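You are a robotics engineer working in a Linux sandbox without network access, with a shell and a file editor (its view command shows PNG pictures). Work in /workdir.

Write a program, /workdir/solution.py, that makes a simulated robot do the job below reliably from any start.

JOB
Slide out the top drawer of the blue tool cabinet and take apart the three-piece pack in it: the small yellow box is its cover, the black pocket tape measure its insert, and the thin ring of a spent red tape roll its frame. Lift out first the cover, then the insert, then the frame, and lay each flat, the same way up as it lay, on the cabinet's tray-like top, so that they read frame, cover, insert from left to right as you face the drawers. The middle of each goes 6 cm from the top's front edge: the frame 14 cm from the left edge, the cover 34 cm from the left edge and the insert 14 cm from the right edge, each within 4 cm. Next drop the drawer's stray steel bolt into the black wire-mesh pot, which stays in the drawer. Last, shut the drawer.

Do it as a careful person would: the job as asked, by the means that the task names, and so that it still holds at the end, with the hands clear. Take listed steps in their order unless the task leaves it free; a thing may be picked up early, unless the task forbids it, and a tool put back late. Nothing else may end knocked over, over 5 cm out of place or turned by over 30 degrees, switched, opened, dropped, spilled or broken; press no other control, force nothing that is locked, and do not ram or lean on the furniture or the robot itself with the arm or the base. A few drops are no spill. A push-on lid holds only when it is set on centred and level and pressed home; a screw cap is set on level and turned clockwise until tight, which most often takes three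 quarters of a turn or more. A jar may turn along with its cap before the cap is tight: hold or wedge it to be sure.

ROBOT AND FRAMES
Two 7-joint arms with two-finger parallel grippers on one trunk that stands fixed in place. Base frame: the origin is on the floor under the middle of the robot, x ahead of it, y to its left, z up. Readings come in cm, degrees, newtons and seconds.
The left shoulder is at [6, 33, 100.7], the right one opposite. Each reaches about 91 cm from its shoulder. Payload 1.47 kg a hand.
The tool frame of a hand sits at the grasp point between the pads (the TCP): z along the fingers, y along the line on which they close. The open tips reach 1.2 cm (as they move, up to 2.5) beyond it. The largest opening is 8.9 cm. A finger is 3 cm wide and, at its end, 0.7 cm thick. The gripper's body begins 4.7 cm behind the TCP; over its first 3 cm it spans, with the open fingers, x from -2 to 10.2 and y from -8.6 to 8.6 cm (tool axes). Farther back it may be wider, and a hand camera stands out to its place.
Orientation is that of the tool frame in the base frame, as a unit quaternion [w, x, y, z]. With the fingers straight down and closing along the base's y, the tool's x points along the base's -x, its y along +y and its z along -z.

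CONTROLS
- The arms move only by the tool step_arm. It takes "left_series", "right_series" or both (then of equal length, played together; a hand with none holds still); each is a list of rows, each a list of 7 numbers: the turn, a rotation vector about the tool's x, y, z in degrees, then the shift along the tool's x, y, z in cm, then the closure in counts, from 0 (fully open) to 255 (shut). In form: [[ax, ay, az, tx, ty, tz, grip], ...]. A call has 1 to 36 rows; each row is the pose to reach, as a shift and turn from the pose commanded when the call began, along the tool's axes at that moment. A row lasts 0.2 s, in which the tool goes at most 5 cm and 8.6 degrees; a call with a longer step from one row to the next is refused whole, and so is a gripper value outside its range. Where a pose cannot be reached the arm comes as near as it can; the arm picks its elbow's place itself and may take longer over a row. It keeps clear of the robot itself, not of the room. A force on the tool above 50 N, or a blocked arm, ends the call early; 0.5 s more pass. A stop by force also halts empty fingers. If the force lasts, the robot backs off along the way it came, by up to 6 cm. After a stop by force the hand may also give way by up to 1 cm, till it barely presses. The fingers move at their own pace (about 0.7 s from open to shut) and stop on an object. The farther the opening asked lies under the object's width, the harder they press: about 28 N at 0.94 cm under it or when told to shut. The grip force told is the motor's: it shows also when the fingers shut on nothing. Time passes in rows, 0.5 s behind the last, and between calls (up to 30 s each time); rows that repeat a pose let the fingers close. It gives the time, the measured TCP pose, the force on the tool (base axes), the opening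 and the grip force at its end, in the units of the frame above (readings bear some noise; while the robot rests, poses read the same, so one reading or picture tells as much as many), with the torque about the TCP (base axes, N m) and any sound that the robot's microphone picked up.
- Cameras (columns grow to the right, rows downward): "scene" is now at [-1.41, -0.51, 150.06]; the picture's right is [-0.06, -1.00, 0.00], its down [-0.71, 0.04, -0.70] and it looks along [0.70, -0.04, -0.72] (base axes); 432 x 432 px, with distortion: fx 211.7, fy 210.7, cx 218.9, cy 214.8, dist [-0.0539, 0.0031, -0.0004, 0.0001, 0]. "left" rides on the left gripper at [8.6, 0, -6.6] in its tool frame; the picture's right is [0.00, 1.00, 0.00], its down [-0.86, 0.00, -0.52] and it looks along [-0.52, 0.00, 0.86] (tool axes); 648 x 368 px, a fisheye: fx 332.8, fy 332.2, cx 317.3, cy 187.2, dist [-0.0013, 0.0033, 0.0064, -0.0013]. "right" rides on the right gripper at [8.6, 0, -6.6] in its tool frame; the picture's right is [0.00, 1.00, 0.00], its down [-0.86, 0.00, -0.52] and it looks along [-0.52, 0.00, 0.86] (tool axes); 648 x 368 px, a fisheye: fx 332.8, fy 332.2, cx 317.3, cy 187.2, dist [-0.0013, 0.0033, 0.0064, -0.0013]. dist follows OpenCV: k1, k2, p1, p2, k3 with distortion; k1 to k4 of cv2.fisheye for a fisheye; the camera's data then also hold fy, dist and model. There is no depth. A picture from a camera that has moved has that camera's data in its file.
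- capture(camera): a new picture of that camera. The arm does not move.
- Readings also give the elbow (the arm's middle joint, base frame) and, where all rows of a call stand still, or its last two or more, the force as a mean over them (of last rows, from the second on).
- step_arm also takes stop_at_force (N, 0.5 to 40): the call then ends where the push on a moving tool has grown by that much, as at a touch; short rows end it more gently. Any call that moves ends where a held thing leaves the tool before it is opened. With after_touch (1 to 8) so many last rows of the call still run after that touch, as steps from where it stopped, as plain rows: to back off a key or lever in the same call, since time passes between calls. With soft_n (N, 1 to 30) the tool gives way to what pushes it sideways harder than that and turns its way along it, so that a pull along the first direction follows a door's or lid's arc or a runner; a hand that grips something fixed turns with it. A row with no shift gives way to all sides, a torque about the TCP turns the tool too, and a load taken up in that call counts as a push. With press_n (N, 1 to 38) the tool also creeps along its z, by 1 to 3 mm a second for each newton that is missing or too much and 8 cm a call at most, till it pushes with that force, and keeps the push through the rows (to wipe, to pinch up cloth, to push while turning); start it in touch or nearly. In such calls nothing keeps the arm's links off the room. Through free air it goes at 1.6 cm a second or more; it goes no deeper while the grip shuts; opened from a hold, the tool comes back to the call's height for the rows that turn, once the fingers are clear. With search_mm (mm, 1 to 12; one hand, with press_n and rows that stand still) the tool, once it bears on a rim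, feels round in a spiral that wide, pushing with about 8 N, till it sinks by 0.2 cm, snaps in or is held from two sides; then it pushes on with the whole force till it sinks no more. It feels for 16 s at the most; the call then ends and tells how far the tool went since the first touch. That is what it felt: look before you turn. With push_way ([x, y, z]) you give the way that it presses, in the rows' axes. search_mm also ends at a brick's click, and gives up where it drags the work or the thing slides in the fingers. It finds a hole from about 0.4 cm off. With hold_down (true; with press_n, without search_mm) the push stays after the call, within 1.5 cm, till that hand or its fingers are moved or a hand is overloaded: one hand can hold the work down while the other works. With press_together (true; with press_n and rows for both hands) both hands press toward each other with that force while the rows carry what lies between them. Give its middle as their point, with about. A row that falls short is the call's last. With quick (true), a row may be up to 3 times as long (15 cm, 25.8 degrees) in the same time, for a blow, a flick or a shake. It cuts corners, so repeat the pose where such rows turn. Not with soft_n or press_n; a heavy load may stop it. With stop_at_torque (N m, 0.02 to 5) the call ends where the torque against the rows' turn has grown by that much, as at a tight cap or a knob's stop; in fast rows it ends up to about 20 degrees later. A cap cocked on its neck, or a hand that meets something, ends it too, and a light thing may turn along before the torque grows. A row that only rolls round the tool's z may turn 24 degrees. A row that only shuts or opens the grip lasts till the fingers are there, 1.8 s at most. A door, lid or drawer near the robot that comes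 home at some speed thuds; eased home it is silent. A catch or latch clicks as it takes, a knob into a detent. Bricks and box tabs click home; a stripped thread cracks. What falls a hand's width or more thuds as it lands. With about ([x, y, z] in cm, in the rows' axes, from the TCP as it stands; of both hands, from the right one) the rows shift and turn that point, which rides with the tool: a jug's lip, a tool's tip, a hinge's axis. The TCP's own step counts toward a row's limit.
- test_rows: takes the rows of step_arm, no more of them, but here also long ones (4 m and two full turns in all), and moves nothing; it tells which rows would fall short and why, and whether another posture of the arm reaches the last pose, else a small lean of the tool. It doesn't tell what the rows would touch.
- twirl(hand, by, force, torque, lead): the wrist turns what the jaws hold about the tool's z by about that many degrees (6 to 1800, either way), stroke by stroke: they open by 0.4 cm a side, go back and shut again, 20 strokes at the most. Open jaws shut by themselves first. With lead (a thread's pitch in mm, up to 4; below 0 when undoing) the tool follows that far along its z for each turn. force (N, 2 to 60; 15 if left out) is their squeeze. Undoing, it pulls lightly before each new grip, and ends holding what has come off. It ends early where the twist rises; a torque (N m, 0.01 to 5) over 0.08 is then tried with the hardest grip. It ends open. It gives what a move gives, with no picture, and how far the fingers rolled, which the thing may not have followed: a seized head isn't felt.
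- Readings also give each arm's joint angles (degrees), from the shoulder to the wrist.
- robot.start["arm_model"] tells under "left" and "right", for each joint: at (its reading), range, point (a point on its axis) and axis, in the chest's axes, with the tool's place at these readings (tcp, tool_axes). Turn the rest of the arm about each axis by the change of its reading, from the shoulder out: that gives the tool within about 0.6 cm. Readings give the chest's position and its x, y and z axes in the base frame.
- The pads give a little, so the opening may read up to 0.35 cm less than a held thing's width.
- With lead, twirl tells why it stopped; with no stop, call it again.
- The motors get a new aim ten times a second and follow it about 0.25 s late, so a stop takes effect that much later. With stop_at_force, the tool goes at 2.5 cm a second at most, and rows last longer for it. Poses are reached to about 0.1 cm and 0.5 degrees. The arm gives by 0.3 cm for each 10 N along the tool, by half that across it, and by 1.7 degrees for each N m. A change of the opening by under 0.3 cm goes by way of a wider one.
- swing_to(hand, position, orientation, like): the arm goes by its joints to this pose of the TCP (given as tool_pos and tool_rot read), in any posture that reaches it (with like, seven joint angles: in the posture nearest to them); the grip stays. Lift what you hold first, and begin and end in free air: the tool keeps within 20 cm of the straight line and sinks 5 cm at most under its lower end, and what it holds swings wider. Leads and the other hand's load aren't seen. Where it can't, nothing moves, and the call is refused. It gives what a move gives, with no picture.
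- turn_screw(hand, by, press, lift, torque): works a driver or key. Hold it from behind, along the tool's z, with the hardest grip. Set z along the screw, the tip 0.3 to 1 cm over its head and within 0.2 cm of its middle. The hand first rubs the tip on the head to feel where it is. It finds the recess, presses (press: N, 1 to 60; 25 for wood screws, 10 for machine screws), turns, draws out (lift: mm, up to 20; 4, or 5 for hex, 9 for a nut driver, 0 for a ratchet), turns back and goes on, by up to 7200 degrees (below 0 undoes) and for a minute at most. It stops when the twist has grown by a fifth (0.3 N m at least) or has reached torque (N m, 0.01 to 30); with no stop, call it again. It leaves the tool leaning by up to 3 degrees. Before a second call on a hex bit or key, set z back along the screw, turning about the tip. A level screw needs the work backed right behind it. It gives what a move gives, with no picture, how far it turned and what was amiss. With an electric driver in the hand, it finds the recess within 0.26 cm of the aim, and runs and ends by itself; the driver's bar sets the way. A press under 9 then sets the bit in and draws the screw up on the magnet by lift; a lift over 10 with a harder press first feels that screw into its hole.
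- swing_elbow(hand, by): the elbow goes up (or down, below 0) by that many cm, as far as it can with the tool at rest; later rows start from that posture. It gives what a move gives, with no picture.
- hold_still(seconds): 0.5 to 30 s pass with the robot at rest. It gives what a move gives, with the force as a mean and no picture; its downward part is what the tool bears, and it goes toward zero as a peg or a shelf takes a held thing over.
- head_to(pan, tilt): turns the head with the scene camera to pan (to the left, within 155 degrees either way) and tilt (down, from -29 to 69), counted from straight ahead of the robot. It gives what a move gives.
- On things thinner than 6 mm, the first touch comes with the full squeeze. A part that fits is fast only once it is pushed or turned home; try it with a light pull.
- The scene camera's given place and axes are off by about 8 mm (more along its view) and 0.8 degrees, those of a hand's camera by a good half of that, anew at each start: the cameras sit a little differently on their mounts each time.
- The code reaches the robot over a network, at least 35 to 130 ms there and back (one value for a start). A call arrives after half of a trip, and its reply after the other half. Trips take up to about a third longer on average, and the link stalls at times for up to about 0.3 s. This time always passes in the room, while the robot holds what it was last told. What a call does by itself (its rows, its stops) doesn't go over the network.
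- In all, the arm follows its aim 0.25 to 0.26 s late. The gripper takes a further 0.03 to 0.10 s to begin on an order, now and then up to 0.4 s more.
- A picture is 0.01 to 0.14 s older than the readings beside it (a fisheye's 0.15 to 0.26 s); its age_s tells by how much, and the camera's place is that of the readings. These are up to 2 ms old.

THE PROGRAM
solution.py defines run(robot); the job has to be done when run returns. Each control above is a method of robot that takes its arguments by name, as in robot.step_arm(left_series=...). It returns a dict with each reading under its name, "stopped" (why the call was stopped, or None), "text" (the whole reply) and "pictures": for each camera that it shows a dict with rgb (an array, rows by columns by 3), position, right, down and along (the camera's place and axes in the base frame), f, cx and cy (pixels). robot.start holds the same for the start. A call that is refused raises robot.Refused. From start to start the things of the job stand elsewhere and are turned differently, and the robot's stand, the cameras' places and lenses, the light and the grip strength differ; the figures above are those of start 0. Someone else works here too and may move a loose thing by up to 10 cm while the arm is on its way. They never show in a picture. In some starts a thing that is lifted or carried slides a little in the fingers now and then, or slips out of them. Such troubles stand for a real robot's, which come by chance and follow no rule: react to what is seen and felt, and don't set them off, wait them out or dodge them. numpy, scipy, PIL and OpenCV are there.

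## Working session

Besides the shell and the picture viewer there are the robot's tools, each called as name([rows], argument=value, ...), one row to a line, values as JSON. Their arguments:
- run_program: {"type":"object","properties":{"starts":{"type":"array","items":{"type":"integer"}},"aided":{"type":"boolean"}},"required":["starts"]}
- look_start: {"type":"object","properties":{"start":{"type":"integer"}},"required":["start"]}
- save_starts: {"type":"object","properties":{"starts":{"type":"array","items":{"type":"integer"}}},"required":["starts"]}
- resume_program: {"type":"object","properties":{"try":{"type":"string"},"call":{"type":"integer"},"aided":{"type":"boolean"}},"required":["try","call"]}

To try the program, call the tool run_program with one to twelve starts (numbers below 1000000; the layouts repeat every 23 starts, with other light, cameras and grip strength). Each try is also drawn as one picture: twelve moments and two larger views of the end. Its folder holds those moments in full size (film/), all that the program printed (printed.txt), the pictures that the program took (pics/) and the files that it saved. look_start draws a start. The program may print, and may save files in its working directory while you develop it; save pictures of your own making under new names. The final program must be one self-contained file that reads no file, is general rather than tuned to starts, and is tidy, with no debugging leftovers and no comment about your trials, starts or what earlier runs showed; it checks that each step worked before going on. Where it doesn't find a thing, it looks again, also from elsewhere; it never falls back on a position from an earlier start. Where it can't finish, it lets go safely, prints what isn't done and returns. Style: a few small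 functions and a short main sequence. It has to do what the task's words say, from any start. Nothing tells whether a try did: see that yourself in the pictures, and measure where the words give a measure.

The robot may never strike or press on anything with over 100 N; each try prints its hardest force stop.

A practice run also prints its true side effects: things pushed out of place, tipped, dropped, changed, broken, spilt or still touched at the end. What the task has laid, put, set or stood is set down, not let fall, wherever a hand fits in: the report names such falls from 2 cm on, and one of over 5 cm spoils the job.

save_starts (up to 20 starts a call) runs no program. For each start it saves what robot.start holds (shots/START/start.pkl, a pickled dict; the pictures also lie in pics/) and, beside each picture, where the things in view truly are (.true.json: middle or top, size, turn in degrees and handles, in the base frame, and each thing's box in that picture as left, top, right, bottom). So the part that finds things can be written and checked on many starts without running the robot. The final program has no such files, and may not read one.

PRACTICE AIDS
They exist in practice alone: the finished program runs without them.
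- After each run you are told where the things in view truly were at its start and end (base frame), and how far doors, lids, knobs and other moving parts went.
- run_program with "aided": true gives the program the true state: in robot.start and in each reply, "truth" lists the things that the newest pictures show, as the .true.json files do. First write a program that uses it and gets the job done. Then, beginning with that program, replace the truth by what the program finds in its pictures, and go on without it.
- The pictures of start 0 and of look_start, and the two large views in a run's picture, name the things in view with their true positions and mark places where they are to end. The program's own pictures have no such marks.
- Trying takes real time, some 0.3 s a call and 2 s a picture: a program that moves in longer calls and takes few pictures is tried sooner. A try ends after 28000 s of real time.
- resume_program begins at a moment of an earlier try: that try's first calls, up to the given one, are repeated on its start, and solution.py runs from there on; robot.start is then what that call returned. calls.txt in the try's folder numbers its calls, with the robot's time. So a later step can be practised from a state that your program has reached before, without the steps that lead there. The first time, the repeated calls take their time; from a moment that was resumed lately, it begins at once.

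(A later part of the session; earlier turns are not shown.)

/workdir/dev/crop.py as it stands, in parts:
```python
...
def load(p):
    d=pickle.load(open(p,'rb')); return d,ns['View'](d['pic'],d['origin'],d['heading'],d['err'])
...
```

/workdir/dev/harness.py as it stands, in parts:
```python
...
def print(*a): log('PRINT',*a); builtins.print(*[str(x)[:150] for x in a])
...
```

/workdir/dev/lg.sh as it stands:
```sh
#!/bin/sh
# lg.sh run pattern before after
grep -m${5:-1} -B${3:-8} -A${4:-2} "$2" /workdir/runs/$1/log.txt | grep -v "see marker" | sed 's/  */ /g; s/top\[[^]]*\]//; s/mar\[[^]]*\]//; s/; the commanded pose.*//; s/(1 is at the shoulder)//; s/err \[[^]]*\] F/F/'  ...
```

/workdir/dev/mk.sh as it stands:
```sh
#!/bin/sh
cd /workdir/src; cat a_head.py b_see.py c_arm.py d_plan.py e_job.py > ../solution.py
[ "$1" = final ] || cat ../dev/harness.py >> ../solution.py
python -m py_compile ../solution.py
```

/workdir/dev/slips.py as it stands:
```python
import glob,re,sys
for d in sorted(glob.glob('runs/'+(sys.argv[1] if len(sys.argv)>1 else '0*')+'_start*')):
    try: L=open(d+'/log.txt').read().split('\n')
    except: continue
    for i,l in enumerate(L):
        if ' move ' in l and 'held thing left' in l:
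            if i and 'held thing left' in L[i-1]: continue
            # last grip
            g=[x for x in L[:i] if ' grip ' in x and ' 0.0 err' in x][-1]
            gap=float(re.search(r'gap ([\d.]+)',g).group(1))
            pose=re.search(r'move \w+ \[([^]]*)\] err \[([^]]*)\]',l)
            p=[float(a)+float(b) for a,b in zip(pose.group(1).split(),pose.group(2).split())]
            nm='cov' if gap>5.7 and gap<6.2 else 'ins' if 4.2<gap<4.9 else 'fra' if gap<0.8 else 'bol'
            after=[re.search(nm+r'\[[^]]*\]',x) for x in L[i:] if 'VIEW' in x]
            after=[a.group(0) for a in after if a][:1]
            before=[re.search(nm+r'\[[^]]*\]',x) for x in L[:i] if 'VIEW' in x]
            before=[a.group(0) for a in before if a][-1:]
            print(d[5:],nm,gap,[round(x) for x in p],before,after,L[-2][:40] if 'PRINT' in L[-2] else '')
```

```bash
cd /workdir && diff dev/final_v1.py dev/final_v2.py | head -230
```

```text
28,33d27
< # How each thing is held: the opening on the way down, the width in the grip, the fingertips' height
< # over its foot, and how far along it the pads may be from its middle.
< Grip = namedtuple("Grip", "opening width tips slack")
< GRIPS = {"cover": Grip(8.8, 6.0, 0.6, 2.0), "insert": Grip(5.22, 4.6, 1.25, 0.0),
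<          "frame": Grip(3.5, 0.7, 0.5, 0.0), "bolt": Grip(3.0, 1.1, 0.1, 1.4)}
< 
89a84,92
> @dataclass(frozen=True)
> class Grip:
>     """How a thing is held."""
>     opening: float  # of the fingers, on the way down
>     width: float  # of the thing, between the pads
>     tips: float  # the fingertips' height over its foot
>     slack: float = 0.0  # how far along it the pads may be from its middle
> 
> 
92c95
<     """An upright prism, and how it is recognised."""
---
>     """An upright prism, and how it is recognised and held."""
97a101
>     grip: Grip = None
101a106,108
>     def adopt(self, posture, place):
>         vars(self).update(vars(posture), place=place)
> 
122c129
<     """The loose things, in the order in which they are looked for."""
---
>     """The loose things, in the order in which they are looked for, each in the postures that it may have."""
129a137,138
>     bolt_on_end = Mark("shiny", 5.7, (1.1, 1.1, 0.55), 0.6, 1), Mark("shiny", 0.6, (1.7, 1.7, 0.85), 0.4, 1)
>     in_or_out = FLOOR_Z, TRAY_Z
131,136c140,146
<         "cover": Thing((8.5, 6, 3), 0.4, cover, 0.5, range(0, 180, 10), (FLOOR_Z, PACK_Z, TRAY_Z)),
<         "insert": Thing((5.8, 4.6, 2.6), 1.0, insert, 0.38, range(0, 360, 10), (FLOOR_Z, TRAY_Z)),
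<         "frame": Thing((8.5, 8.5, 2), 4.25, frame, 0.3, supports=(FLOOR_Z, TRAY_Z)),
<         "marker": Thing((17.5, 2, 1.9), 0.5, marker, 0.5, range(0, 180, 10)),
<         "pot": Thing((8, 8, 9.8), 4.0, pot, 0.4),
<         "bolt": Thing((5.8, 2, 1.7), 0.3, bolt, 0.53, range(0, 360, 10), headed=True),
---
>         "cover": [Thing((8.5, 6, 3), 0.4, cover, 0.5, range(0, 180, 10), Grip(8.8, 6, 0.6, 2), (*in_or_out, PACK_Z))],
>         "insert": [Thing((5.8, 4.6, 2.6), 1.0, insert, 0.38, range(0, 360, 10), Grip(5.22, 4.6, 1.25), in_or_out)],
>         "frame": [Thing((8.5, 8.5, 2), 4.25, frame, 0.3, grip=Grip(3.5, 0.7, 0.5), supports=in_or_out)],
>         "marker": [Thing((17.5, 2, 1.9), 0.5, marker, 0.5, range(0, 180, 10))],
>         "pot": [Thing((8, 8, 9.8), 4.0, pot, 0.4)],
>         "bolt": [Thing((5.8, 2, 1.7), 0.3, bolt, 0.53, range(0, 360, 10), Grip(3, 1.1, 0.1, 1.4), headed=True),
>                  Thing((2, 2, 5.8), 1.0, bolt_on_end, 0.62, grip=Grip(4.5, 1.1, 3))],
149c159
<     return Thing((1.2, 1.2, 1), 0.6, (Mark("shiny", 1, (1.2, 1.2, 0.6), edge=1.2),), 0.58)
---
>     return Thing((1.2, 1.2, 1), 0.6, (Mark("shiny", 1, (1.2, 1.2, 0.6), edge=1.2),), 0.62)
444c454
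<         self.robot, self.things = robot, catalogue()
---
>         self.robot, self.things = robot, {name: postures[0] for name, postures in catalogue().items()}
534,536c544,546
<     if name == "frame":
<         radius = (thing.size[1] - GRIPS[name].width) / 2 + 0.15
<         return [Hold(yaw, 0, 0, side * radius) for yaw in range(-180, 180, 15) for side in (-1, 1)]
---
>     if thing.size[0] == thing.size[1]:
>         radius = (thing.size[1] - thing.grip.width) / 2 + 0.15 if name == "frame" else 0
>         return [Hold(yaw, 0, 0, across) for yaw in range(-180, 180, 15) for across in np.unique([-radius, radius])]
538c548
<     offsets = np.unique(GRIPS[name].slack * np.linspace(-1, 1, 5))
---
>     offsets = np.unique(thing.grip.slack * np.linspace(-1, 1, 5))
543c553
< def pinch(arm, name, hold, pitch, roll=0):
---
> def pinch(arm, thing, hold, pitch, roll=0):
545c555
<     thing, grip, (yaw, skew, along, across) = arm.site.things[name], GRIPS[name], hold
---
>     grip, (yaw, skew, along, across) = thing.grip, hold
566c576
<         opening, grasp = pinch(arm, name, *details)
---
>         opening, grasp = pinch(arm, thing, *details)
600c610
<             opening, grasp = pinch(arm, name, hold, pitch)
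---
>             opening, grasp = pinch(arm, piece, hold, pitch)
615c625
<     pot, options = arm.site.things["pot"], []
---
>     pot, opening, options = arm.site.things["pot"], arm.site.things["bolt"].grip.opening, []
628c638
<         yield Plan(cost, GRIPS["bolt"].opening, [raised(pose), pose])
---
>         yield Plan(cost, opening, [raised(pose), pose])
634c644
<     """Take a picture, note where the things in it are, and return their names."""
---
>     """Take a picture, note where and how the things in it lie, and return their names."""
637,640c647,652
<         place = locate(view, thing, arm.site.levels(thing))
<         if place is not None:
<             thing.place = place
<             seen.add(name)
---
>         for posture in catalogue()[name]:
>             place = locate(view, posture, arm.site.levels(posture))
>             if place is not None:
>                 thing.adopt(posture, place)
>                 seen.add(name)
>                 break
656,657c668,669
< def wide_views(arm):
<     """Poses that between them show the whole drawer and the front of the top."""
---
> def wide_views(arm, thing):
>     """Poses that between them show the whole drawer and, if the thing may lie there, the front of the top."""
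659,660c671,673
<     return [[front + 13, 0, 112, 0, 28, 0], [front + 4, 12 * side, 112, 0, 28, 0], [-14, 18 * side, 108, 0, 30, 0],
<             [front + 10, -10 * side, 108, -30 * side, 35, 0], [-20, 8 * side, SAFE_Z, 0, 55, 0], TOP_VIEW]
---
>     drawer = [[front + 13, 0, 112, 0, 28, 0], [front + 4, 12 * side, 112, 0, 28, 0], [-14, 18 * side, 108, 0, 30, 0],
>               [front + 10, -10 * side, 108, -30 * side, 35, 0], [-20, 8 * side, SAFE_Z, 0, 55, 0]]
>     return drawer + [[-10, y * side, SAFE_Z + 6, 0, 45, 0] for y in (-20, 0, 20) if TRAY_Z in thing.supports]
671,672c684,685
< def find(arm, name):
<     """Look from one pose after another until the thing is seen."""
---
> def look_for(arm, name):
>     """Look from one pose after another, and tell whether the thing is seen."""
674,675c687,696
<     poses, thing.place = close_views(thing)[:1] + wide_views(arm), None
<     if not any(name in survey(arm) for _ in tour(arm, poses)):
---
>     poses, thing.place = close_views(thing)[:1] + wide_views(arm, thing), None
>     if any(name in survey(arm) for _ in tour(arm, poses)):
>         return True
>     arm.rise()
>     arm.swing(np.array(TOP_VIEW))  # this also frees an arm that is too cramped to reach the other poses
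>     return name in survey(arm)
> 
> 
> def find(arm, name):
>     if not look_for(arm, name):
777c798
<     if arm.gap < GRIPS[name].width - 0.5:
---
>     if arm.gap < arm.site.things[name].grip.width - 0.5:
784c805
<     width = GRIPS[name].width
---
>     width = arm.site.things[name].grip.width
848c869
<     spot = [FROM_FRONT, GOAL_Y[name], TRAY_Z]
---
>     piece, spot = site.things[name], [FROM_FRONT, GOAL_Y[name], TRAY_Z]
857c878
<     arm.grip(max(arm.gap + 2, GRIPS[name].opening))
---
>     arm.grip(max(arm.gap + 2, piece.grip.opening))
860c881
<     if not (seen_near(arm, site.things[name], spot, 5) and is_laid(site, name)):
---
>     if not (seen_near(arm, piece, spot, 5) and is_laid(site, name)):
879,885c900,902
< def drop_bolt(site):
<     """Take the bolt, let it fall into the pot, and see that it is there."""
<     arm, bolt = site.arm_for(*DRAWER_SPOT), site.things["bolt"]
<     if bolt.place is None and bolt_in_pot(arm):
<         return
<     find(arm, "pot")
<     find(arm, "bolt")
---
> def carry_bolt(arm):
>     """Take the bolt, look at the pot once more, and let go just over it."""
>     bolt = arm.site.things["bolt"]
890,891c907
<     bolt.place = None
<     above, drop = choose(arm, drop_plans(arm, load, head), site.obstacles(), load).path
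---
>     above, drop = choose(arm, drop_plans(arm, load, head), arm.site.obstacles("bolt"), load).path
895c911
<     arm.grip(GRIPS["bolt"].opening)
---
>     arm.grip(bolt.grip.opening)
897c913,921
<     arm.opening = WIDE_OPEN
---
>     arm.opening, bolt.place = WIDE_OPEN, None
> 
> 
> def drop_bolt(site):
>     """Bring the bolt from the drawer's floor into the pot, and see that it is there."""
>     arm = site.arm_for(*DRAWER_SPOT)
>     find(arm, "pot")
>     if look_for(arm, "bolt"):
>         carry_bolt(arm)
921,922c945,946
<     """Try a step until it works, twelve times at most, and tell whether it did."""
<     for _ in range(12):
---
>     """Try a step until it works, twenty times at most, and tell whether it did."""
>     for _ in range(20):
```

```bash
cd /workdir && ls runs/031_start224 runs/031_start224/pics | head -20; head -c 1500 runs/031_start224/calls.txt; for d in runs/02[0-6]_* runs/031_*; do n=$(grep -c "held thing left" $d/printed.txt); [ $n -gt 0 ] && echo -n "${d#runs/}:$n "; done
```

```text
runs/031_start224:
calls.txt
film
film.png
pics
printed.txt
solution.py

runs/031_start224/pics:
000_left.json
000_left.png
000_right.json
000_right.png
000_scene.json
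000_scene.png
004_scene.json
004_scene.png
006_right.json
006_right.png
033_left.json
1 3.4 s swing_to
2 6.3 s swing_to
3 6.5 s capture
4 10.3 s swing_to
5 10.5 s capture
6 14.8 s swing_to
7 18.1 s step_arm
8 22.1 s step_arm
9 24.0 s step_arm
10 29.9 s step_arm
11 32.1 s step_arm
12 34.0 s step_arm
13 36.6 s step_arm
14 39.4 s swing_to
15 41.9 s step_arm
16 44.4 s step_arm
17 53.0 s step_arm
18 54.5 s step_arm
19 56.8 s step_arm
20 59.3 s swing_to
21 62.0 s swing_to
22 62.2 s test_rows
23 64.4 s step_arm
24 64.6 s capture
25 67.2 s test_rows
26 69.1 s step_arm
27 71.5 s step_arm
28 71.7 s capture
29 72.4 s test_rows
30 73.8 s step_arm
31 77.6 s step_arm
32 81.3 s step_arm
33 83.1 s step_arm
34 86.2 s step_arm
35 88.2 s step_arm
36 92.7 s step_arm
37 96.6 s step_arm
38 98.5 s step_arm
39 101.5 s step_arm
40 103.0 s step_arm
41 103.1 s capture
42 105.9 s swing_to
43 108.9 s swing_to
44 109.0 s test_rows
45 111.3 s step_arm
46 111.5 s capture
47 113.7 s test_rows
48 115.5 s step_arm
49 118.2 s step_arm
50 118.3 s capture
51 119.0 s test_rows
52 120.5 s step_arm
53 124.2 s step_arm
54 127.7 s step_arm
55 129.3 s step_arm
56 132.2 s step_arm
57 134.4 s step_arm
58 138.1 s step_arm
59 138.2 s test_rows
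60 141.7 s step_arm
61 141.8 s capture
62 144.0 s test_rows
63 144.3 s test_rows
64 147.2 s step_arm
65 149.8 s step_arm
66 150.0 s capture
67 150.6 s test_rows
68 150.8 s test_rows
69 152.5 s step_arm
70 156.2 s step_arm
71 159.9 s step_arm
72 161.5 s step_arm
73 164.6 s step_arm
74 166.8 s step_arm
75 169.9 s step_arm
76 173.8 s step_arm
77 175.7 s step_arm
78 178.8020_start106:1 020_start109:2 020_start111:3 021_start122:5 023_start142:1 023_start153:1 024_start161:2 024_start163:2 024_start28:1 025_start178:2 026_start182:4 026_start184:1 026_start188:1 026_start190:1 026_start191:1 031_start216:3 031_start217:2 031_start218:1 031_start221:2 031_start222:1 031_start224:2 031_start225:3 031_start226:1 
```

```bash
cd /workdir && ls runs/031_start224/pics/*.png | xargs -n1 basename | tr '\n' ' '; echo; ls runs/031_start226/pics/*.png | xargs -n1 basename | tr '\n' ' '; cat > dev/showp.py <<'EOF'
import sys,numpy as np,cv2,glob
tiles=[]
for a in sys.argv[2:]:
    f=glob.glob(f'/workdir/runs/{sys.argv[1]}/pics/{int(a):03d}_*.png')[0]
    im=(255*(cv2.imread(f)/255.)**0.7).astype(np.uint8); im=cv2.resize(im,(648,368)); cv2.putText(im,f.split('/')[-1],(4,18),0,0.6,(0,255,255),2); tiles.append(im)
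while len(tiles)%2: tiles.append(0*tiles[0])
cv2.imwrite('/workdir/dev/pics/v.png',np.vstack([np.hstack(tiles[i:i+2]) for i in range(0,len(tiles),2)]))
EOF
grep -n capture runs/031_start224/calls.txt | tr '\n' ';'; python - <<'EOF'
import json,glob
for f in sorted(glob.glob('/workdir/shots/*/pics/*.true.json'))[:200]:
    for t in json.load(open(f)):
        if 'roll' in t['name']: print(t); raise SystemExit
EOF
```

```text
000_left.png 000_right.png 000_scene.png 004_scene.png 006_right.png 033_left.png 038_left.png 056_left.png 062_right.png 067_right.png 081_right.png 087_right.png 104_right.png 109_left.png 114_left.png 127_left.png 132_left.png 147_left.png 153_right.png 156_right.png 161_right.png 184_right.png 187_right.png 192_right.png 203_right.png 213_right.png 216_right.png 219_right.png 222_right.png 234_right.png 237_right.png 
000_left.png 000_right.png 000_scene.png 004_scene.png 006_right.png 030_right.png 035_right.png 053_right.png 056_right.png 061_right.png 075_right.png 081_right.png 099_right.png 104_right.png 120_right.png 123_right.png 128_right.png 143_right.png 146_right.png 149_right.png 154_right.png 165_right.png 174_right.png 177_right.png 181_right.png 184_right.png 195_right.png 198_right.png 3:3 6.5 s capture;5:5 10.5 s capture;24:24 64.6 s capture;28:28 71.7 s capture;41:41 103.1 s capture;46:46 111.5 s capture;50:50 118.3 s capture;61:61 141.8 s capture;66:66 150.0 s capture;80:80 180.8 s capture;85:85 188.7 s capture;89:89 196.3 s capture;100:100 221.6 s capture;104:104 229.9 s capture;117:117 262.1 s capture;122:122 270.7 s capture;125:125 276.0 s capture;129:129 289.1 s capture;150:150 329.6 s capture;153:153 334.2 s capture;157:157 345.5 s capture;167:167 368.3 s capture;176:176 388.9 s capture;179:179 392.3 s capture;182:182 395.3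 s capture;185:185 400.4 s capture;195:195 439.2 s capture;198:198 443.6 s capture;Traceback (most recent call last):
  File "<stdin>", line 4, in <module>
TypeError: string indices must be integers, not 'str'
```

```bash
cd /workdir && python dev/showp.py 031_start224 109 114 127 132 147 153; ls shots | head -3; python - <<'EOF'
import json,glob
f=sorted(glob.glob('/workdir/shots/*/pics/*.true.json'))[0]; print(str(json.load(open(f)))[:600])
EOF
```

```text
0
1
10
{'time_s': 0.0, 'things': [{'name': 'top tool cabinet drawer', 'centre': [81.2, 5.0, 85.2], 'handles': [[65.6, 5.0, 91.2]], 'moves': 'slides', 'axis': [-1.0, 0.0, 0.0], 'now': 0.0, 'shut_open': [0.0, 37.5], 'box': [107, 229, 445, 279]}, {'name': 'tool cabinet top', 'top': [91.8, 5.0, 96.0], 'size': [65.6, 43.6], 'yaw': -90.0}]}
```

View /workdir/dev/pics/v.png

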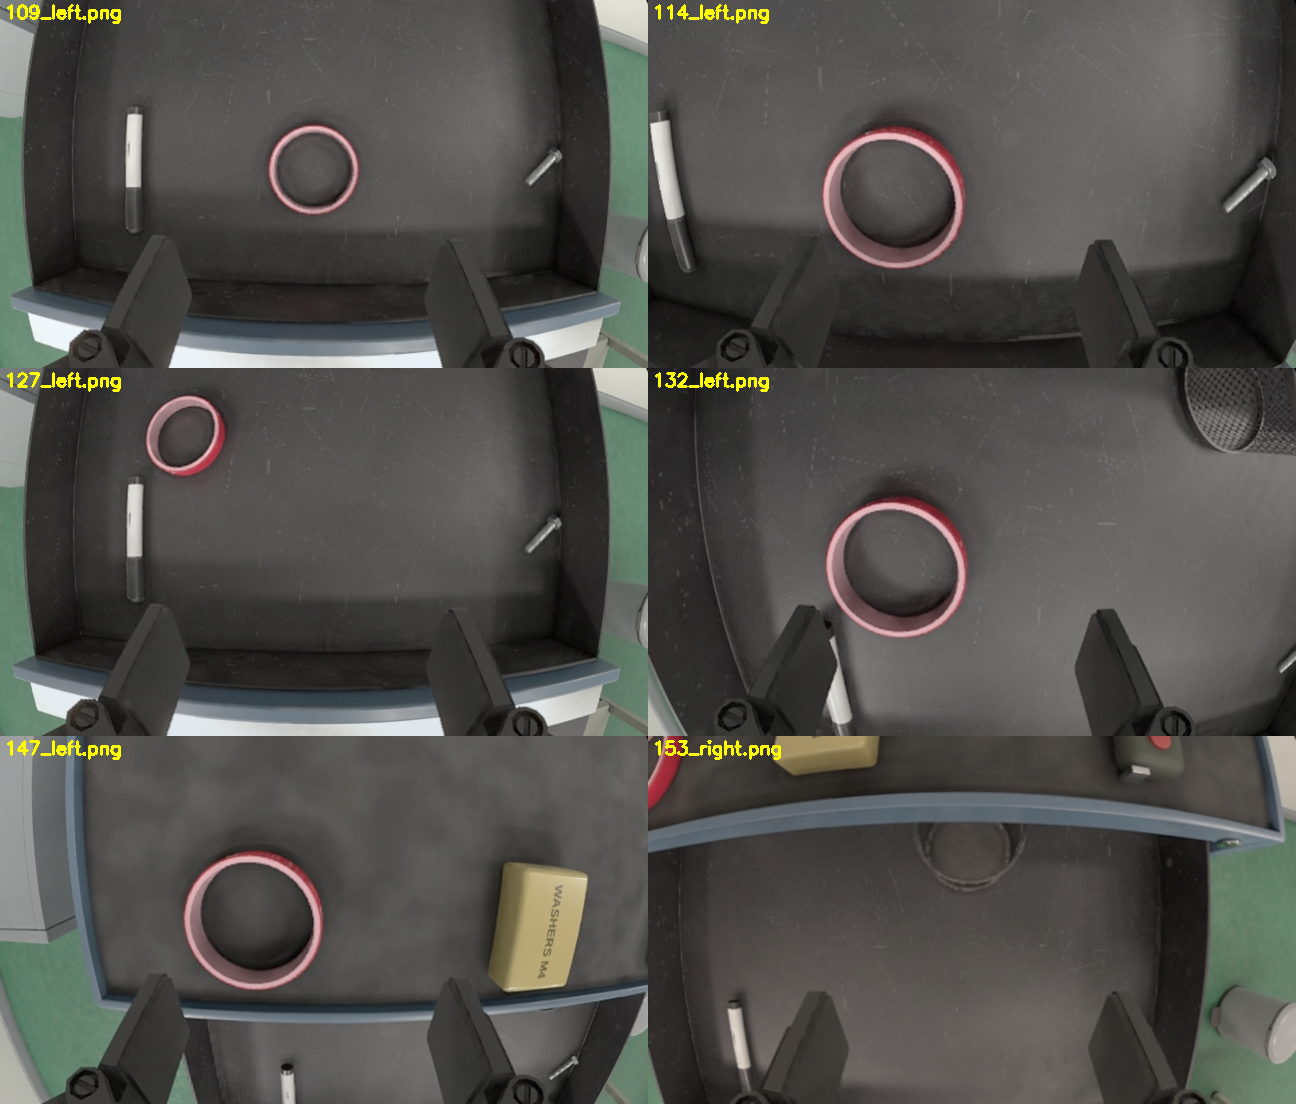

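```bash
cd /workdir && python - <<'EOF'
import cv2,numpy as np
T=[]
for f,c in (('114_left',(245,197)),('132_left',(249,198)),('147_left',(253,184))):
    im=cv2.imread(f'runs/031_start224/pics/{f}.png'); T.append(cv2.resize(cv2.getRectSubPix(im,(170,170),c),(510,510),interpolation=cv2.INTER_CUBIC))
cv2.imwrite('dev/pics/v.png',np.hstack(T))
import json,glob,pickle
d=pickle.load(open('runs/024_start161/v05.pkl','rb')); print(d['truth'])
EOF
grep -o '"name": "spent[^}]*}' -r start0 shots 2>/dev/null | head -2
```

```text
{'D': 37.5, 'cover': array([ 7.15162456e+00,  7.63799087e-02,  9.60000000e+01, -1.79300000e+02,
        0.00000000e+00]), 'top': array([-0.04722955,  0.31407611, -0.3       ]), 'insert': array([-23.44638519,   0.53659629,  81.9       , 179.7       ,
         0.        ]), 'frame': array([-23.44690879,   0.43659766,  81.9       , 179.7       ,
         0.        ]), 'bolt': array([-23.05844167, -20.86572835,  81.9       , 155.7       ,
         0.        ]), 'pot': array([ -8.2659749 , -22.34320142,  81.9       ,  78.7       ,
         0.        ]), 'marker': array([-23.34218951,  20.43632351,  81.9       , 179.7       ,
         0.        ])}
```

View /workdir/dev/pics/v.png

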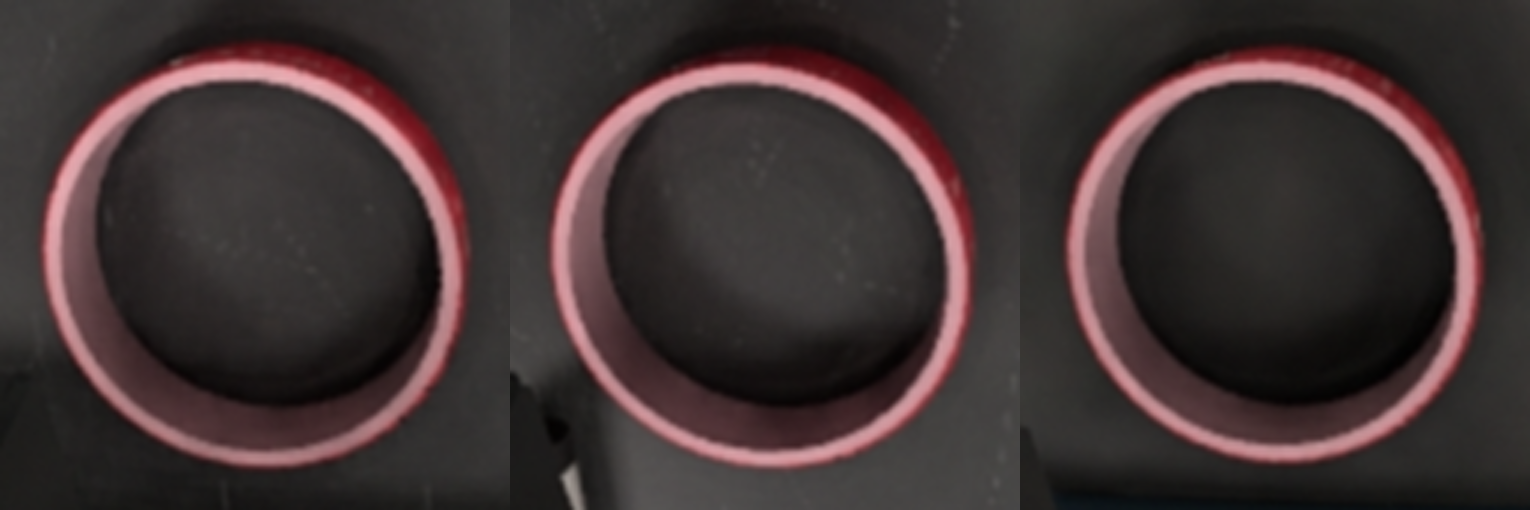

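```bash
cd /workdir && dev/mk.sh
```

```text
(no output)
```

run_program(starts=[216,217,218,219,221,224,225,226], aided=true)

```text
start 216: the program ran to its end; ended at 328 s after 147 calls; force stops 0; side effects: none; picture: runs/032_start216/film.png
truly, at the start (base frame, cm): top tool cabinet drawer middle [76.2, 10.0, 85.2], slid to 0.0 (shut 0.0, open 37.5); tool cabinet top top [86.8, 10.0, 96.0], turned -90.0 degrees
truly, at the end (base frame, cm): top tool cabinet drawer middle [76.2, 10.0, 85.2], slid to -0.0 (shut 0.0, open 37.5); washer box middle [71.0, 10.0, 97.5], turned -180.0 degrees; tool cabinet top top [86.8, 10.0, 96.0], turned -90.0 degrees; pocket tape measure middle [69.9, -9.9, 97.3], turned -180.0 degrees; spent tape roll middle [71.0, 30.3, 97.0], turned -176.0 degrees
truly, parts that move: top tool cabinet drawer slides from 0 (shut) to 375 (open) mm: 0 at the start, 0 to 375 on the way, -0 at the end; second tool cabinet drawer slides from 0 (shut) to 375 (open) mm: 0 at the start, 0 to 0 on the way, 0 at the end; third tool cabinet drawer slides from 0 (shut) to 375 (open) mm: 0 at the start, 0 to 0 on the way, 0 at the end
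The job is done.

start 217: the program ran to its end; ended at 336 s after 148 calls; force stops 0; side effects: none; picture: runs/032_start217/film.png
truly, at the start (base frame, cm): top tool cabinet drawer middle [81.2, 5.0, 85.2], slid to 0.0 (shut 0.0, open 37.5); tool cabinet top top [91.8, 5.0, 96.0], turned -90.0 degrees
truly, at the end (base frame, cm): top tool cabinet drawer middle [81.2, 5.0, 85.2], slid to -0.0 (shut 0.0, open 37.5); washer box middle [76.5, 5.0, 97.5], turned 165.0 degrees; tool cabinet top top [91.8, 5.0, 96.0], turned -90.0 degrees; pocket tape measure middle [74.6, -14.9, 97.3], turned -180.0 degrees; spent tape roll middle [76.0, 24.8, 97.0], turned 176.0 degrees
truly, parts that move: top tool cabinet drawer slides from 0 (shut) to 375 (open) mm: 0 at the start, 0 to 375 on the way, -0 at the end; second tool cabinet drawer slides from 0 (shut) to 375 (open) mm: 0 at the start, 0 to 0 on the way, 0 at the end; third tool cabinet drawer slides from 0 (shut) to 375 (open) mm: 0 at the start, 0 to 0 on the way, 0 at the end
The job is done.

start 218: the program ran to its end; ended at 410 s after 192 calls; force stops 0; side effects: none; picture: runs/032_start218/film.png
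truly, at the start (base frame, cm): top tool cabinet drawer middle [81.2, 5.0, 85.2], slid to 0.0 (shut 0.0, open 37.5); tool cabinet top top [91.8, 5.0, 96.0], turned -90.0 degrees
truly, at the end (base frame, cm): top tool cabinet drawer middle [81.2, 5.0, 85.2], slid to -0.0 (shut 0.0, open 37.5); washer box middle [76.1, 5.6, 97.5], turned 180.0 degrees; tool cabinet top top [91.8, 5.0, 96.0], turned -90.0 degrees; pocket tape measure middle [74.8, -14.5, 97.3], turned -165.0 degrees; spent tape roll middle [76.1, 25.9, 97.0], turned -162.0 degrees
truly, parts that move: top tool cabinet drawer slides from 0 (shut) to 375 (open) mm: 0 at the start, 0 to 375 on the way, -0 at the end; second tool cabinet drawer slides from 0 (shut) to 375 (open) mm: 0 at the start, 0 to 0 on the way, 0 at the end; third tool cabinet drawer slides from 0 (shut) to 375 (open) mm: 0 at the start, 0 to 0 on the way, 0 at the end; fourth tool cabinet drawer slides from 0 (shut) to 375 (open) mm: 0 at the start, 0 to 0 on the way, 0 at the end
Setback: the left hand did not get through: stopped in row 13 (left hand): the held thing left the tool; the commanded pose is now the measured one
Setback: the left hand did not get through: stopped in row 8 (left hand): the held thing left the tool; the commanded pose is now the measured one
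Setback: the left hand did not get through: stopped in row 9 (left hand): the held thing left the tool; the commanded pose is now the measured one
The job is done.

start 219: the program ran to its end; ended at 481 s after 210 calls; force stops 0; side effects: none; picture: runs/032_start219/film.png
truly, at the start (base frame, cm): top tool cabinet drawer middle [76.2, 5.0, 85.2], slid to 0.0 (shut 0.0, open 37.5); tool cabinet top top [86.8, 5.0, 96.0], turned -90.0 degrees
truly, at the end (base frame, cm): top tool cabinet drawer middle [76.2, 5.0, 85.2], slid to -0.0 (shut 0.0, open 37.5); washer box middle [71.0, 5.4, 97.5], turned 180.0 degrees; tool cabinet top top [86.8, 5.0, 96.0], turned -90.0 degrees; pocket tape measure middle [69.5, -14.5, 97.3], turned -179.0 degrees; spent tape roll middle [71.0, 25.2, 97.0], turned 177.0 degrees
truly, parts that move: top tool cabinet drawer slides from 0 (shut) to 375 (open) mm: 0 at the start, 0 to 375 on the way, -0 at the end; second tool cabinet drawer slides from 0 (shut) to 375 (open) mm: 0 at the start, 0 to 0 on the way, 0 at the end; third tool cabinet drawer slides from 0 (shut) to 375 (open) mm: 0 at the start, 0 to 0 on the way, 0 at the end
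Setback: the right hand did not get through: stopped in row 9 (right hand): the held thing left the tool; the commanded pose is now the measured one
Setback: the bolt had to be shifted into the open first
Setback: the right hand did not get through: stopped in row 12 (right hand): the held thing left the tool; the commanded pose is now the measured one
The job is done.

start 221: the program ran to its end; ended at 356 s after 157 calls; force stops 0; side effects: none; picture: runs/032_start221/film.png
truly, at the start (base frame, cm): top tool cabinet drawer middle [76.2, 5.0, 85.2], slid to 0.0 (shut 0.0, open 37.5); tool cabinet top top [86.8, 5.0, 96.0], turned -90.0 degrees
truly, at the end (base frame, cm): top tool cabinet drawer middle [76.2, 5.0, 85.2], slid to -0.0 (shut 0.0, open 37.5); washer box middle [70.3, 4.9, 97.5], turned -180.0 degrees; tool cabinet top top [86.8, 5.0, 96.0], turned -90.0 degrees; pocket tape measure middle [69.5, -15.1, 97.3], turned -179.0 degrees; spent tape roll middle [70.8, 23.9, 97.0], turned -165.0 degrees; bolt middle [100.7, 5.3, 82.8], turned 17.0 degrees; pen pot middle [100.7, 4.4, 86.8], turned 133.0 degrees
truly, parts that move: top tool cabinet drawer slides from 0 (shut) to 375 (open) mm: 0 at the start, 0 to 375 on the way, -0 at the end; second tool cabinet drawer slides from 0 (shut) to 375 (open) mm: 0 at the start, 0 to 0 on the way, 0 at the end; third tool cabinet drawer slides from 0 (shut) to 375 (open) mm: 0 at the start, 0 to 0 on the way, 0 at the end
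Setback: the right hand did not get through: stopped in row 8 (right hand): the held thing left the tool; the commanded pose is now the measured one
The job is done.

start 224: the program ran to its end; ended at 493 s after 229 calls; force stops 0; side effects: none; picture: runs/032_start224/film.png
truly, at the start (base frame, cm): top tool cabinet drawer middle [81.2, 5.0, 85.2], slid to 0.0 (shut 0.0, open 37.5); tool cabinet top top [91.8, 5.0, 96.0], turned -90.0 degrees
truly, at the end (base frame, cm): top tool cabinet drawer middle [81.2, 5.0, 85.2], slid to -0.0 (shut 0.0, open 37.5); washer box middle [75.7, 5.3, 97.5], turned 180.0 degrees; tool cabinet top top [91.8, 5.0, 96.0], turned -90.0 degrees; pocket tape measure middle [74.6, -14.5, 97.3], turned 180.0 degrees; spent tape roll middle [76.1, 25.7, 97.0], turned -147.0 degrees; bolt middle [106.9, -2.8, 83.0], turned -81.0 degrees; pen pot middle [106.1, -2.7, 86.8], turned 63.0 degrees
truly, parts that move: top tool cabinet drawer slides from 0 (shut) to 375 (open) mm: 0 at the start, 0 to 375 on the way, -0 at the end; second tool cabinet drawer slides from 0 (shut) to 375 (open) mm: 0 at the start, 0 to 0 on the way, 0 at the end; third tool cabinet drawer slides from 0 (shut) to 375 (open) mm: 0 at the start, 0 to 0 on the way, 0 at the end; fourth tool cabinet drawer slides from 0 (shut) to 375 (open) mm: 0 at the start, 0 to 0 on the way, 0 at the end
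Setback: the left hand did not get through: stopped in row 14 (left hand): the held thing left the tool; the commanded pose is now the measured one
Setback: the left hand did not get through: stopped in row 12 (left hand): the held thing left the tool; the commanded pose is now the measured one
Setback: the left hand did not get through: stopped in row 1 (left hand): the held thing left the tool; the commanded pose is now the measured one
Setback: the hand does not hold the frame
Setback: the bolt had to be shifted into the open first
The job is done.

start 225: the program ran to its end; ended at 418 s after 190 calls; force stops 0; side effects: none; picture: runs/032_start225/film.png
truly, at the start (base frame, cm): top tool cabinet drawer middle [64.5, -57.4, 85.2], slid to 0.0 (shut 0.0, open 37.5); tool cabinet top top [72.0, -64.9, 96.0], turned -135.0 degrees
truly, at the end (base frame, cm): top tool cabinet drawer middle [64.5, -57.4, 85.2], slid to -0.0 (shut 0.0, open 37.5); washer box middle [60.8, -54.1, 97.5], turned 135.0 degrees; tool cabinet top top [72.0, -64.9, 96.0], turned -135.0 degrees; pocket tape measure middle [45.8, -67.4, 97.3], turned 136.0 degrees; spent tape roll middle [74.8, -40.0, 97.0], turned 131.0 degrees
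truly, parts that move: top tool cabinet drawer slides from 0 (shut) to 375 (open) mm: 0 at the start, 0 to 347.5 on the way, -0 at the end; second tool cabinet drawer slides from 0 (shut) to 375 (open) mm: 0 at the start, 0 to 0 on the way, 0 at the end; third tool cabinet drawer slides from 0 (shut) to 375 (open) mm: 0 at the start, 0 to 0 on the way, 0 at the end
Setback: the bolt had to be shifted into the open first
Setback: the right hand did not get through: stopped in row 11 (right hand): the held thing left the tool; the commanded pose is now the measured one
Setback: the right hand did not get through: stopped in row 10 (right hand): the held thing left the tool; the commanded pose is now the measured one
The job is done.

start 226: the program ran to its end; ended at 289 s after 130 calls; force stops 0; side effects: none; picture: runs/032_start226/film.png
truly, at the start (base frame, cm): top tool cabinet drawer middle [60.9, -60.9, 85.2], slid to 0.0 (shut 0.0, open 37.5); tool cabinet top top [68.4, -68.4, 96.0], turned -135.0 degrees
truly, at the end (base frame, cm): top tool cabinet drawer middle [60.9, -60.9, 85.2], slid to -0.0 (shut 0.0, open 37.5); washer box middle [57.2, -57.5, 97.5], turned 135.0 degrees; tool cabinet top top [68.4, -68.4, 96.0], turned -135.0 degrees; pocket tape measure middle [42.1, -70.8, 97.3], turned 136.0 degrees; spent tape roll middle [71.9, -42.2, 97.0], turned 134.0 degrees
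truly, parts that move: top tool cabinet drawer slides from 0 (shut) to 375 (open) mm: 0 at the start, 0 to 347.6 on the way, -0 at the end; second tool cabinet drawer slides from 0 (shut) to 375 (open) mm: 0 at the start, 0 to 0 on the way, 0 at the end; third tool cabinet drawer slides from 0 (shut) to 375 (open) mm: 0 at the start, 0 to 0 on the way, 0 at the end; fourth tool cabinet drawer slides from 0 (shut) to 375 (open) mm: 0 at the start, 0 to 0 on the way, 0 at the end
The job is done.
```

```bash
cd /workdir && python dev/slips.py 032 | cut -c1-200; W=170 dev/lg.sh 032_start224 "held thing left" 5 2 6 | grep -v "see \(pot\|bolt\|cover\|insert\)" | head -80
```

```text
032_start218 cov 6.0 [0, 0, 103, 0, 25, 1] ['cov[-23.4,-0.7,84.5,-179.7,0.0]'] ['cov[-10.8,-0.3,81.9,179.3,0.0]'] PRINT The job is done.
032_start218 cov 5.99 [1, 0, 103, 0, 24, 0] ['cov[-10.8,-0.3,81.9,179.3,0.0]'] ['cov[-8.8,-0.0,81.9,179.3,0.0]'] PRINT The job is done.
032_start218 fra 0.67 [-24, 3, 104, 0, 15, 0] ['fra[-23.5,-0.6,81.9,-179.7,0.0]'] ['fra[-23.1,-0.9,81.9,-163.7,0.0]'] PRINT The job is done.
032_start219 bol 0.96 [-21, -23, 104, -115, 10, 0] ['bol[-22.2,-24.0,81.9,-132.3,0.0]'] ['bol[-8.4,-27.7,81.9,-162.3,0.0]'] PRINT The job is done.
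032_start219 bol 0.99 [-12, -18, 93, 17, 0, 0] ['bol[-11.8,-17.5,81.9,-163.3,0.0]'] ['bol[-14.0,-19.2,81.0,-162.3,119.0]'] PRINT The job is done.
032_start221 bol 0.98 [-27, -23, 103, -20, 0, 0] ['bol[-26.3,-22.9,81.9,-21.2,0.0]'] ['bol[-25.8,-18.4,81.9,120.8,0.0]'] PRINT The job is done.
032_start224 cov 6.01 [2, 0, 104, -1, 25, 0] ['cov[-23.3,-0.6,84.5,-179.6,0.0]'] ['cov[-8.4,-0.5,81.9,-179.6,0.0]'] PRINT The job is done.
032_start224 cov 6.01 [-8, 0, 93, 0, 25, 0] ['cov[-8.4,-0.5,81.9,-179.6,0.0]'] ['cov[-7.9,-0.5,81.9,-178.6,0.0]'] PRINT The job is done.
032_start224 fra 0.6 [-23, -4, 103, 0, 15, 0] ['fra[-23.3,-0.4,81.9,-179.6,0.0]'] ['fra[-22.8,-0.2,81.9,-178.6,0.0]'] PRINT The job is done.
032_start225 bol 0.94 [-23, -22, 93, 8, 0, 0] ['bol[-22.8,-21.5,81.9,-174.4,0.0]'] ['bol[-24.5,-22.7,80.8,146.6,120.0]'] PRINT The job is done.
032_start225 bol 0.98 [-25, -23, 92, -30, 0, 0] ['bol[-24.5,-22.7,80.8,146.6,120.0]'] ['bol[-25.6,-21.1,81.9,143.6,0.0]'] PRINT The job is done.
32 t81.8 move left [-23.5 -0.6 87.6 -0. 25. 0. ] F [0.0, -0.7, 0.1] gap 8.87 J [ 25 1 13 139 -38 25 71] 4 
33 t83.7 grip left 0.0 err F [0.1, -0.4, -0.2] gap 6.01 J [ 25 0 13 139 -38 25 71] 
34 t86.8 move left [-23.5 -0.6 95.6 -0. 25. 0. ] F [0.6, -0.6, -2.3] gap 6.01 J [ 27 -8 13 134 -24 37 58] 
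35 t88.8 move left [-23.4 -0.7 103.5 0.1 25.1 0.4] F [0.1, 0.1, -1.4] gap 6.01 J [ 28 -14 12 127 -18 49 50] 
 SOUND heard thud
36 t92.2 move left [ 6.9 0. 103.5 0. 25. 0. ] F [0.3, -0.1, 0.7] gap 0.0 J [ 23 28 4 76 -16 54 32] stopped in row 14 (left hand): the held thing left the tool
PRINT Setback: the left hand did not get through: stopped in row 14 (left hand): the held thing left the tool
38 t95.6 move left [-27.3 -0.6 105.5 -0. 28. 0. ] F [-0.2, -0.2, -0.3] gap 8.88 J [ 32 -20 12 130 -19 51 54] 
39 VIEW 4 D 37.86 D37.5 cov[-8.4,-0.5,81.9,-179.6,0.0]  ins[-23.4,-0.4,81.9,-179.6,0.0] fra[-23.4,-0.6,81.9,-179.6,0.0] bol[-22.4,-26.8,81.9,130.4,0.0] pot[0.2,-8.7,81.9,
--
 plan cost 25.0 room 1.68 open 8.8 [ 6.89 0. 99.12 0. 25. 0. ] 0.4 s
45 t106.1 move left [-8.5 -0.5 93. 0. 25. 0. ] F [-0.3, 0.0, -0.3] gap 8.88 J [ 26 16 4 111 -24 34 47] 
46 t109.9 move left [-8.5 -0.5 87.8 0. 25. 0. ] F [-0.4, 0.1, -0.4] gap 8.88 J [ 28 21 2 113 -28 26 52] 4 
47 t113.3 move left [-8.5 -0.5 85. 0. 25. 0. ] F [0.3, 0.2, -0.9] gap 8.88 J [ 29 24 0 114 -31 23 55] 4 
48 t115.1 grip left 0.0 err F [0.1, 0.1, 0.3] gap 6.01 J [ 28 24 0 114 -30 23 54] 
49 t118.1 move left [-8.5 -0.5 93. 0. 25. 0. ] F [0.6, -0.4, -0.1] gap 0.0 J [ 26 16 4 111 -24 33 47] stopped in row 12 (left hand): the held thing left the tool
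50 t120.6 move left [ -8.5 -0.3 103.5 -0. 25.3 -0. ] F [0.7, -0.3, 0.4] gap 0.0 J [ 26 10 6 102 -18 48 40] 
PRINT Setback: the left hand did not get through: stopped in row 12 (left hand): the held thing left the tool
52 t122.4 move left [-12.3 -0.5 105.5 0. 28. 0. ] F [0.1, -0.8, -0.1] gap 8.87 J [ 27 2 6 110 -21 46 44] 
53 VIEW 6 D 37.86 D37.5 cov[-7.9,-0.5,81.9,-178.6,0.0]  ins[-23.4,-0.4,81.9,-179.6,0.0] fra[-23.4,-0.6,81.9,-179.6,0.0] bol[-22.4,-26.8,81.9,130.4,0.0] pot[0.2,-8.7,81.9,
--
107 t233.6 move left [-23.4 -4.5 85.2 0. 15. 0. ] F [-0.1, 0.9, 0.6] gap 3.45 J [ 32 10 10 129 -22 32 58] 4 
108 t235.4 grip left 0.0 err F [0.3, 0.1, 0.6] gap 0.6 J [ 31 10 10 129 -22 31 58] 
109 t238.5 move left [-23.4 -4.5 93.2 0. 15. 0. ] F [-0.4, -0.5, -0.4] gap 0.6 J [ 31 2 11 124 -16 44 52] 
 SOUND heard thud
110 t240.9 move left [-23.4 -4.6 103.5 -0.1 15.1 0.4] F [0.2, -0.2, 0.0] gap 0.0 J [ 31 -3 12 113 -11 59 47] 
111 t241.8 move left [ 6.8 16. 103.5 -0. 15. 0. ] F [0.9, -0.6, -0.6] gap 0.0 J [ 31 -3 12 113 -11 59 47] stopped in row 1 (left hand): the held thing left the tool
PRINT Setback: the left hand did not get through: stopped in row 1 (left hand): the held thing left the tool
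113 t243.8 move left [-27.2 -0.4 105.5 0. 28. 0. ] F [0.8, -0.5, -1.0] gap 8.87 J [ 31 -21 13 131 -18 50 53] 
114 VIEW 14 D 37.86 D37.5 cov[6.9,-0.1,96.0,-179.6,0.0]  ins[5.9,-19.9,96.0,-179.6,0.0] fra[-22.8,-0.2,81.9,-178.6,0.0] bol[-22.4,-26.8,81.9,130.4,0.0] pot[0.2,-8.7,81.9,
```

```bash
cd /workdir && awk 'NR>1{printf "%s:%s %.1f | ", $1, $4, $2-p} {p=$2}' runs/031_start226/calls.txt | fold -w 220; echo; grep -n "move" runs/032_start226/log.txt | grep " 3 stopped" | sed 's/  */ /g' | cut -c1-200; python dev/showp.py 031_start226 123 128 143 146
```

```text
2:swing_to 2.6 | 3:capture 0.1 | 4:swing_to 3.5 | 5:capture 0.1 | 6:swing_to 4.0 | 7:step_arm 3.3 | 8:step_arm 4.1 | 9:step_arm 1.8 | 10:step_arm 5.3 | 11:step_arm 2.2 | 12:step_arm 1.8 | 13:step_arm 2.6 | 14:swing_to 2.
4 | 15:step_arm 2.4 | 16:step_arm 2.6 | 17:step_arm 8.9 | 18:step_arm 1.4 | 19:step_arm 2.1 | 20:test_rows 0.1 | 21:step_arm 2.6 | 22:capture 0.1 | 23:test_rows 1.8 | 24:step_arm 2.4 | 25:step_arm 2.4 | 26:capture 0.1 | 
27:test_rows 0.4 | 28:step_arm 1.3 | 29:step_arm 3.7 | 30:step_arm 3.6 | 31:step_arm 1.7 | 32:step_arm 3.0 | 33:step_arm 2.2 | 34:step_arm 4.0 | 35:step_arm 4.6 | 36:step_arm 2.0 | 37:step_arm 3.0 | 38:step_arm 1.3 | 39:
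capture 0.1 | 40:test_rows 0.4 | 41:step_arm 3.2 | 42:capture 0.0 | 43:test_rows 2.0 | 44:step_arm 2.4 | 45:step_arm 2.6 | 46:capture 0.0 | 47:test_rows 0.4 | 48:step_arm 1.4 | 49:step_arm 3.7 | 50:step_arm 3.3 | 51:step
_arm 1.6 | 52:step_arm 2.8 | 53:step_arm 2.4 | 54:step_arm 2.8 | 55:test_rows 0.1 | 56:step_arm 2.8 | 57:capture 0.0 | 58:test_rows 4.0 | 59:test_rows 0.2 | 60:step_arm 2.2 | 61:step_arm 2.5 | 62:capture 0.1 | 63:test_ro
ws 2.8 | 64:test_rows 0.2 | 65:step_arm 1.6 | 66:step_arm 3.6 | 67:step_arm 3.6 | 68:step_arm 1.6 | 69:test_rows 0.1 | 70:step_arm 1.4 | 71:step_arm 7.3 | 72:step_arm 1.5 | 73:step_arm 1.5 | 74:step_arm 3.0 | 75:test_row
s 0.1 | 76:step_arm 2.2 | 77:capture 0.0 | 78:test_rows 1.9 | 79:step_arm 3.6 | 80:step_arm 2.6 | 81:capture 0.0 | 82:test_rows 0.4 | 83:step_arm 1.4 | 84:step_arm 3.7 | 85:step_arm 3.4 | 86:step_arm 1.5 | 87:step_arm 2.
8 | 88:step_arm 2.4 | 89:step_arm 3.6 | 90:step_arm 3.8 | 91:step_arm 1.7 | 92:step_arm 2.9 | 93:step_arm 1.8 | 94:capture 0.1 | 95:test_rows 0.3 | 96:step_arm 3.8 | 97:capture 0.0 | 98:test_rows 1.7 | 99:step_arm 2.4 | 
100:step_arm 2.8 | 101:capture 0.1 | 102:test_rows 0.4 | 103:step_arm 1.4 | 104:step_arm 3.6 | 105:step_arm 3.5 | 106:step_arm 1.8 | 107:step_arm 2.8 | 108:step_arm 2.4 | 109:step_arm 4.8 | 110:step_arm 4.3 | 111:step_ar
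m 1.8 | 112:step_arm 2.9 | 113:step_arm 1.8 | 114:capture 0.1 | 115:test_rows 0.2 | 116:step_arm 3.2 | 117:capture 0.1 | 118:test_rows 1.6 | 119:step_arm 2.1 | 120:capture 0.1 | 121:test_rows 1.5 | 122:step_arm 3.8 | 123
:step_arm 2.8 | 124:capture 0.0 | 125:test_rows 0.4 | 126:step_arm 1.4 | 127:step_arm 3.7 | 128:step_arm 3.6 | 129:step_arm 1.7 | 130:step_arm 2.8 | 131:step_arm 2.4 | 132:test_rows 0.1 | 133:step_arm 3.8 | 134:capture 0
.0 | 135:test_rows 2.6 | 136:step_arm 6.4 | 137:step_arm 2.5 | 138:step_arm 1.5 | 139:step_arm 1.6 | 140:test_rows 0.1 | 141:step_arm 6.0 | 142:capture 0.0 | 143:test_rows 1.6 | 144:step_arm 1.3 | 145:capture 0.1 | 146:t
est_rows 0.1 | 147:step_arm 2.6 | 148:capture 0.1 | 149:test_rows 1.9 | 150:step_arm 2.9 | 151:capture 0.1 | 152:step_arm 5.4 | 153:step_arm 2.2 | 154:step_arm 3.0 | 155:step_arm 15.0 | 156:step_arm 3.4 | 157:step_arm 1.
9 | 158:step_arm 2.4 | 159:test_rows 0.1 | 160:step_arm 3.2 | 161:capture 0.0 | 162:test_rows 1.2 | 163:step_arm 3.0 | 164:capture 0.1 | 165:swing_to 4.3 | 
40:35 t89.8 move right [ 7.1 0. 97.7 -0. 0. 0. ] err [-0.03 -0.02 1.05 0.05 -0.15 0.06] F [0.2, 0.7, 0.5] gap 5.99 J [ 5 22 -38 90 14 73 10] 3 stopped in row 20 (right hand): TOUCH
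66:55 t131.4 move right [ 6. -20. 98.6 -0. 0. 0. ] err [ 0.05 -0.04 1.03 0.16 0.19 -0.17] F [-1.7, -0.1, -0.6] gap 4.62 J [ 7 17 -60 101 15 71 -12] 3 stopped in row 17 (right hand): TOUCH
91:75 t174.4 move right [ 7. 16. 98. -0. 0. 0.] err [-0.07 0.09 0.87 -0.31 0.11 0.04] F [-0.2, 0.0, 0.1] gap 0.6 J [ 7 37 -31 65 18 82 24] 3 stopped in row 20 (right hand): TOUCH
```

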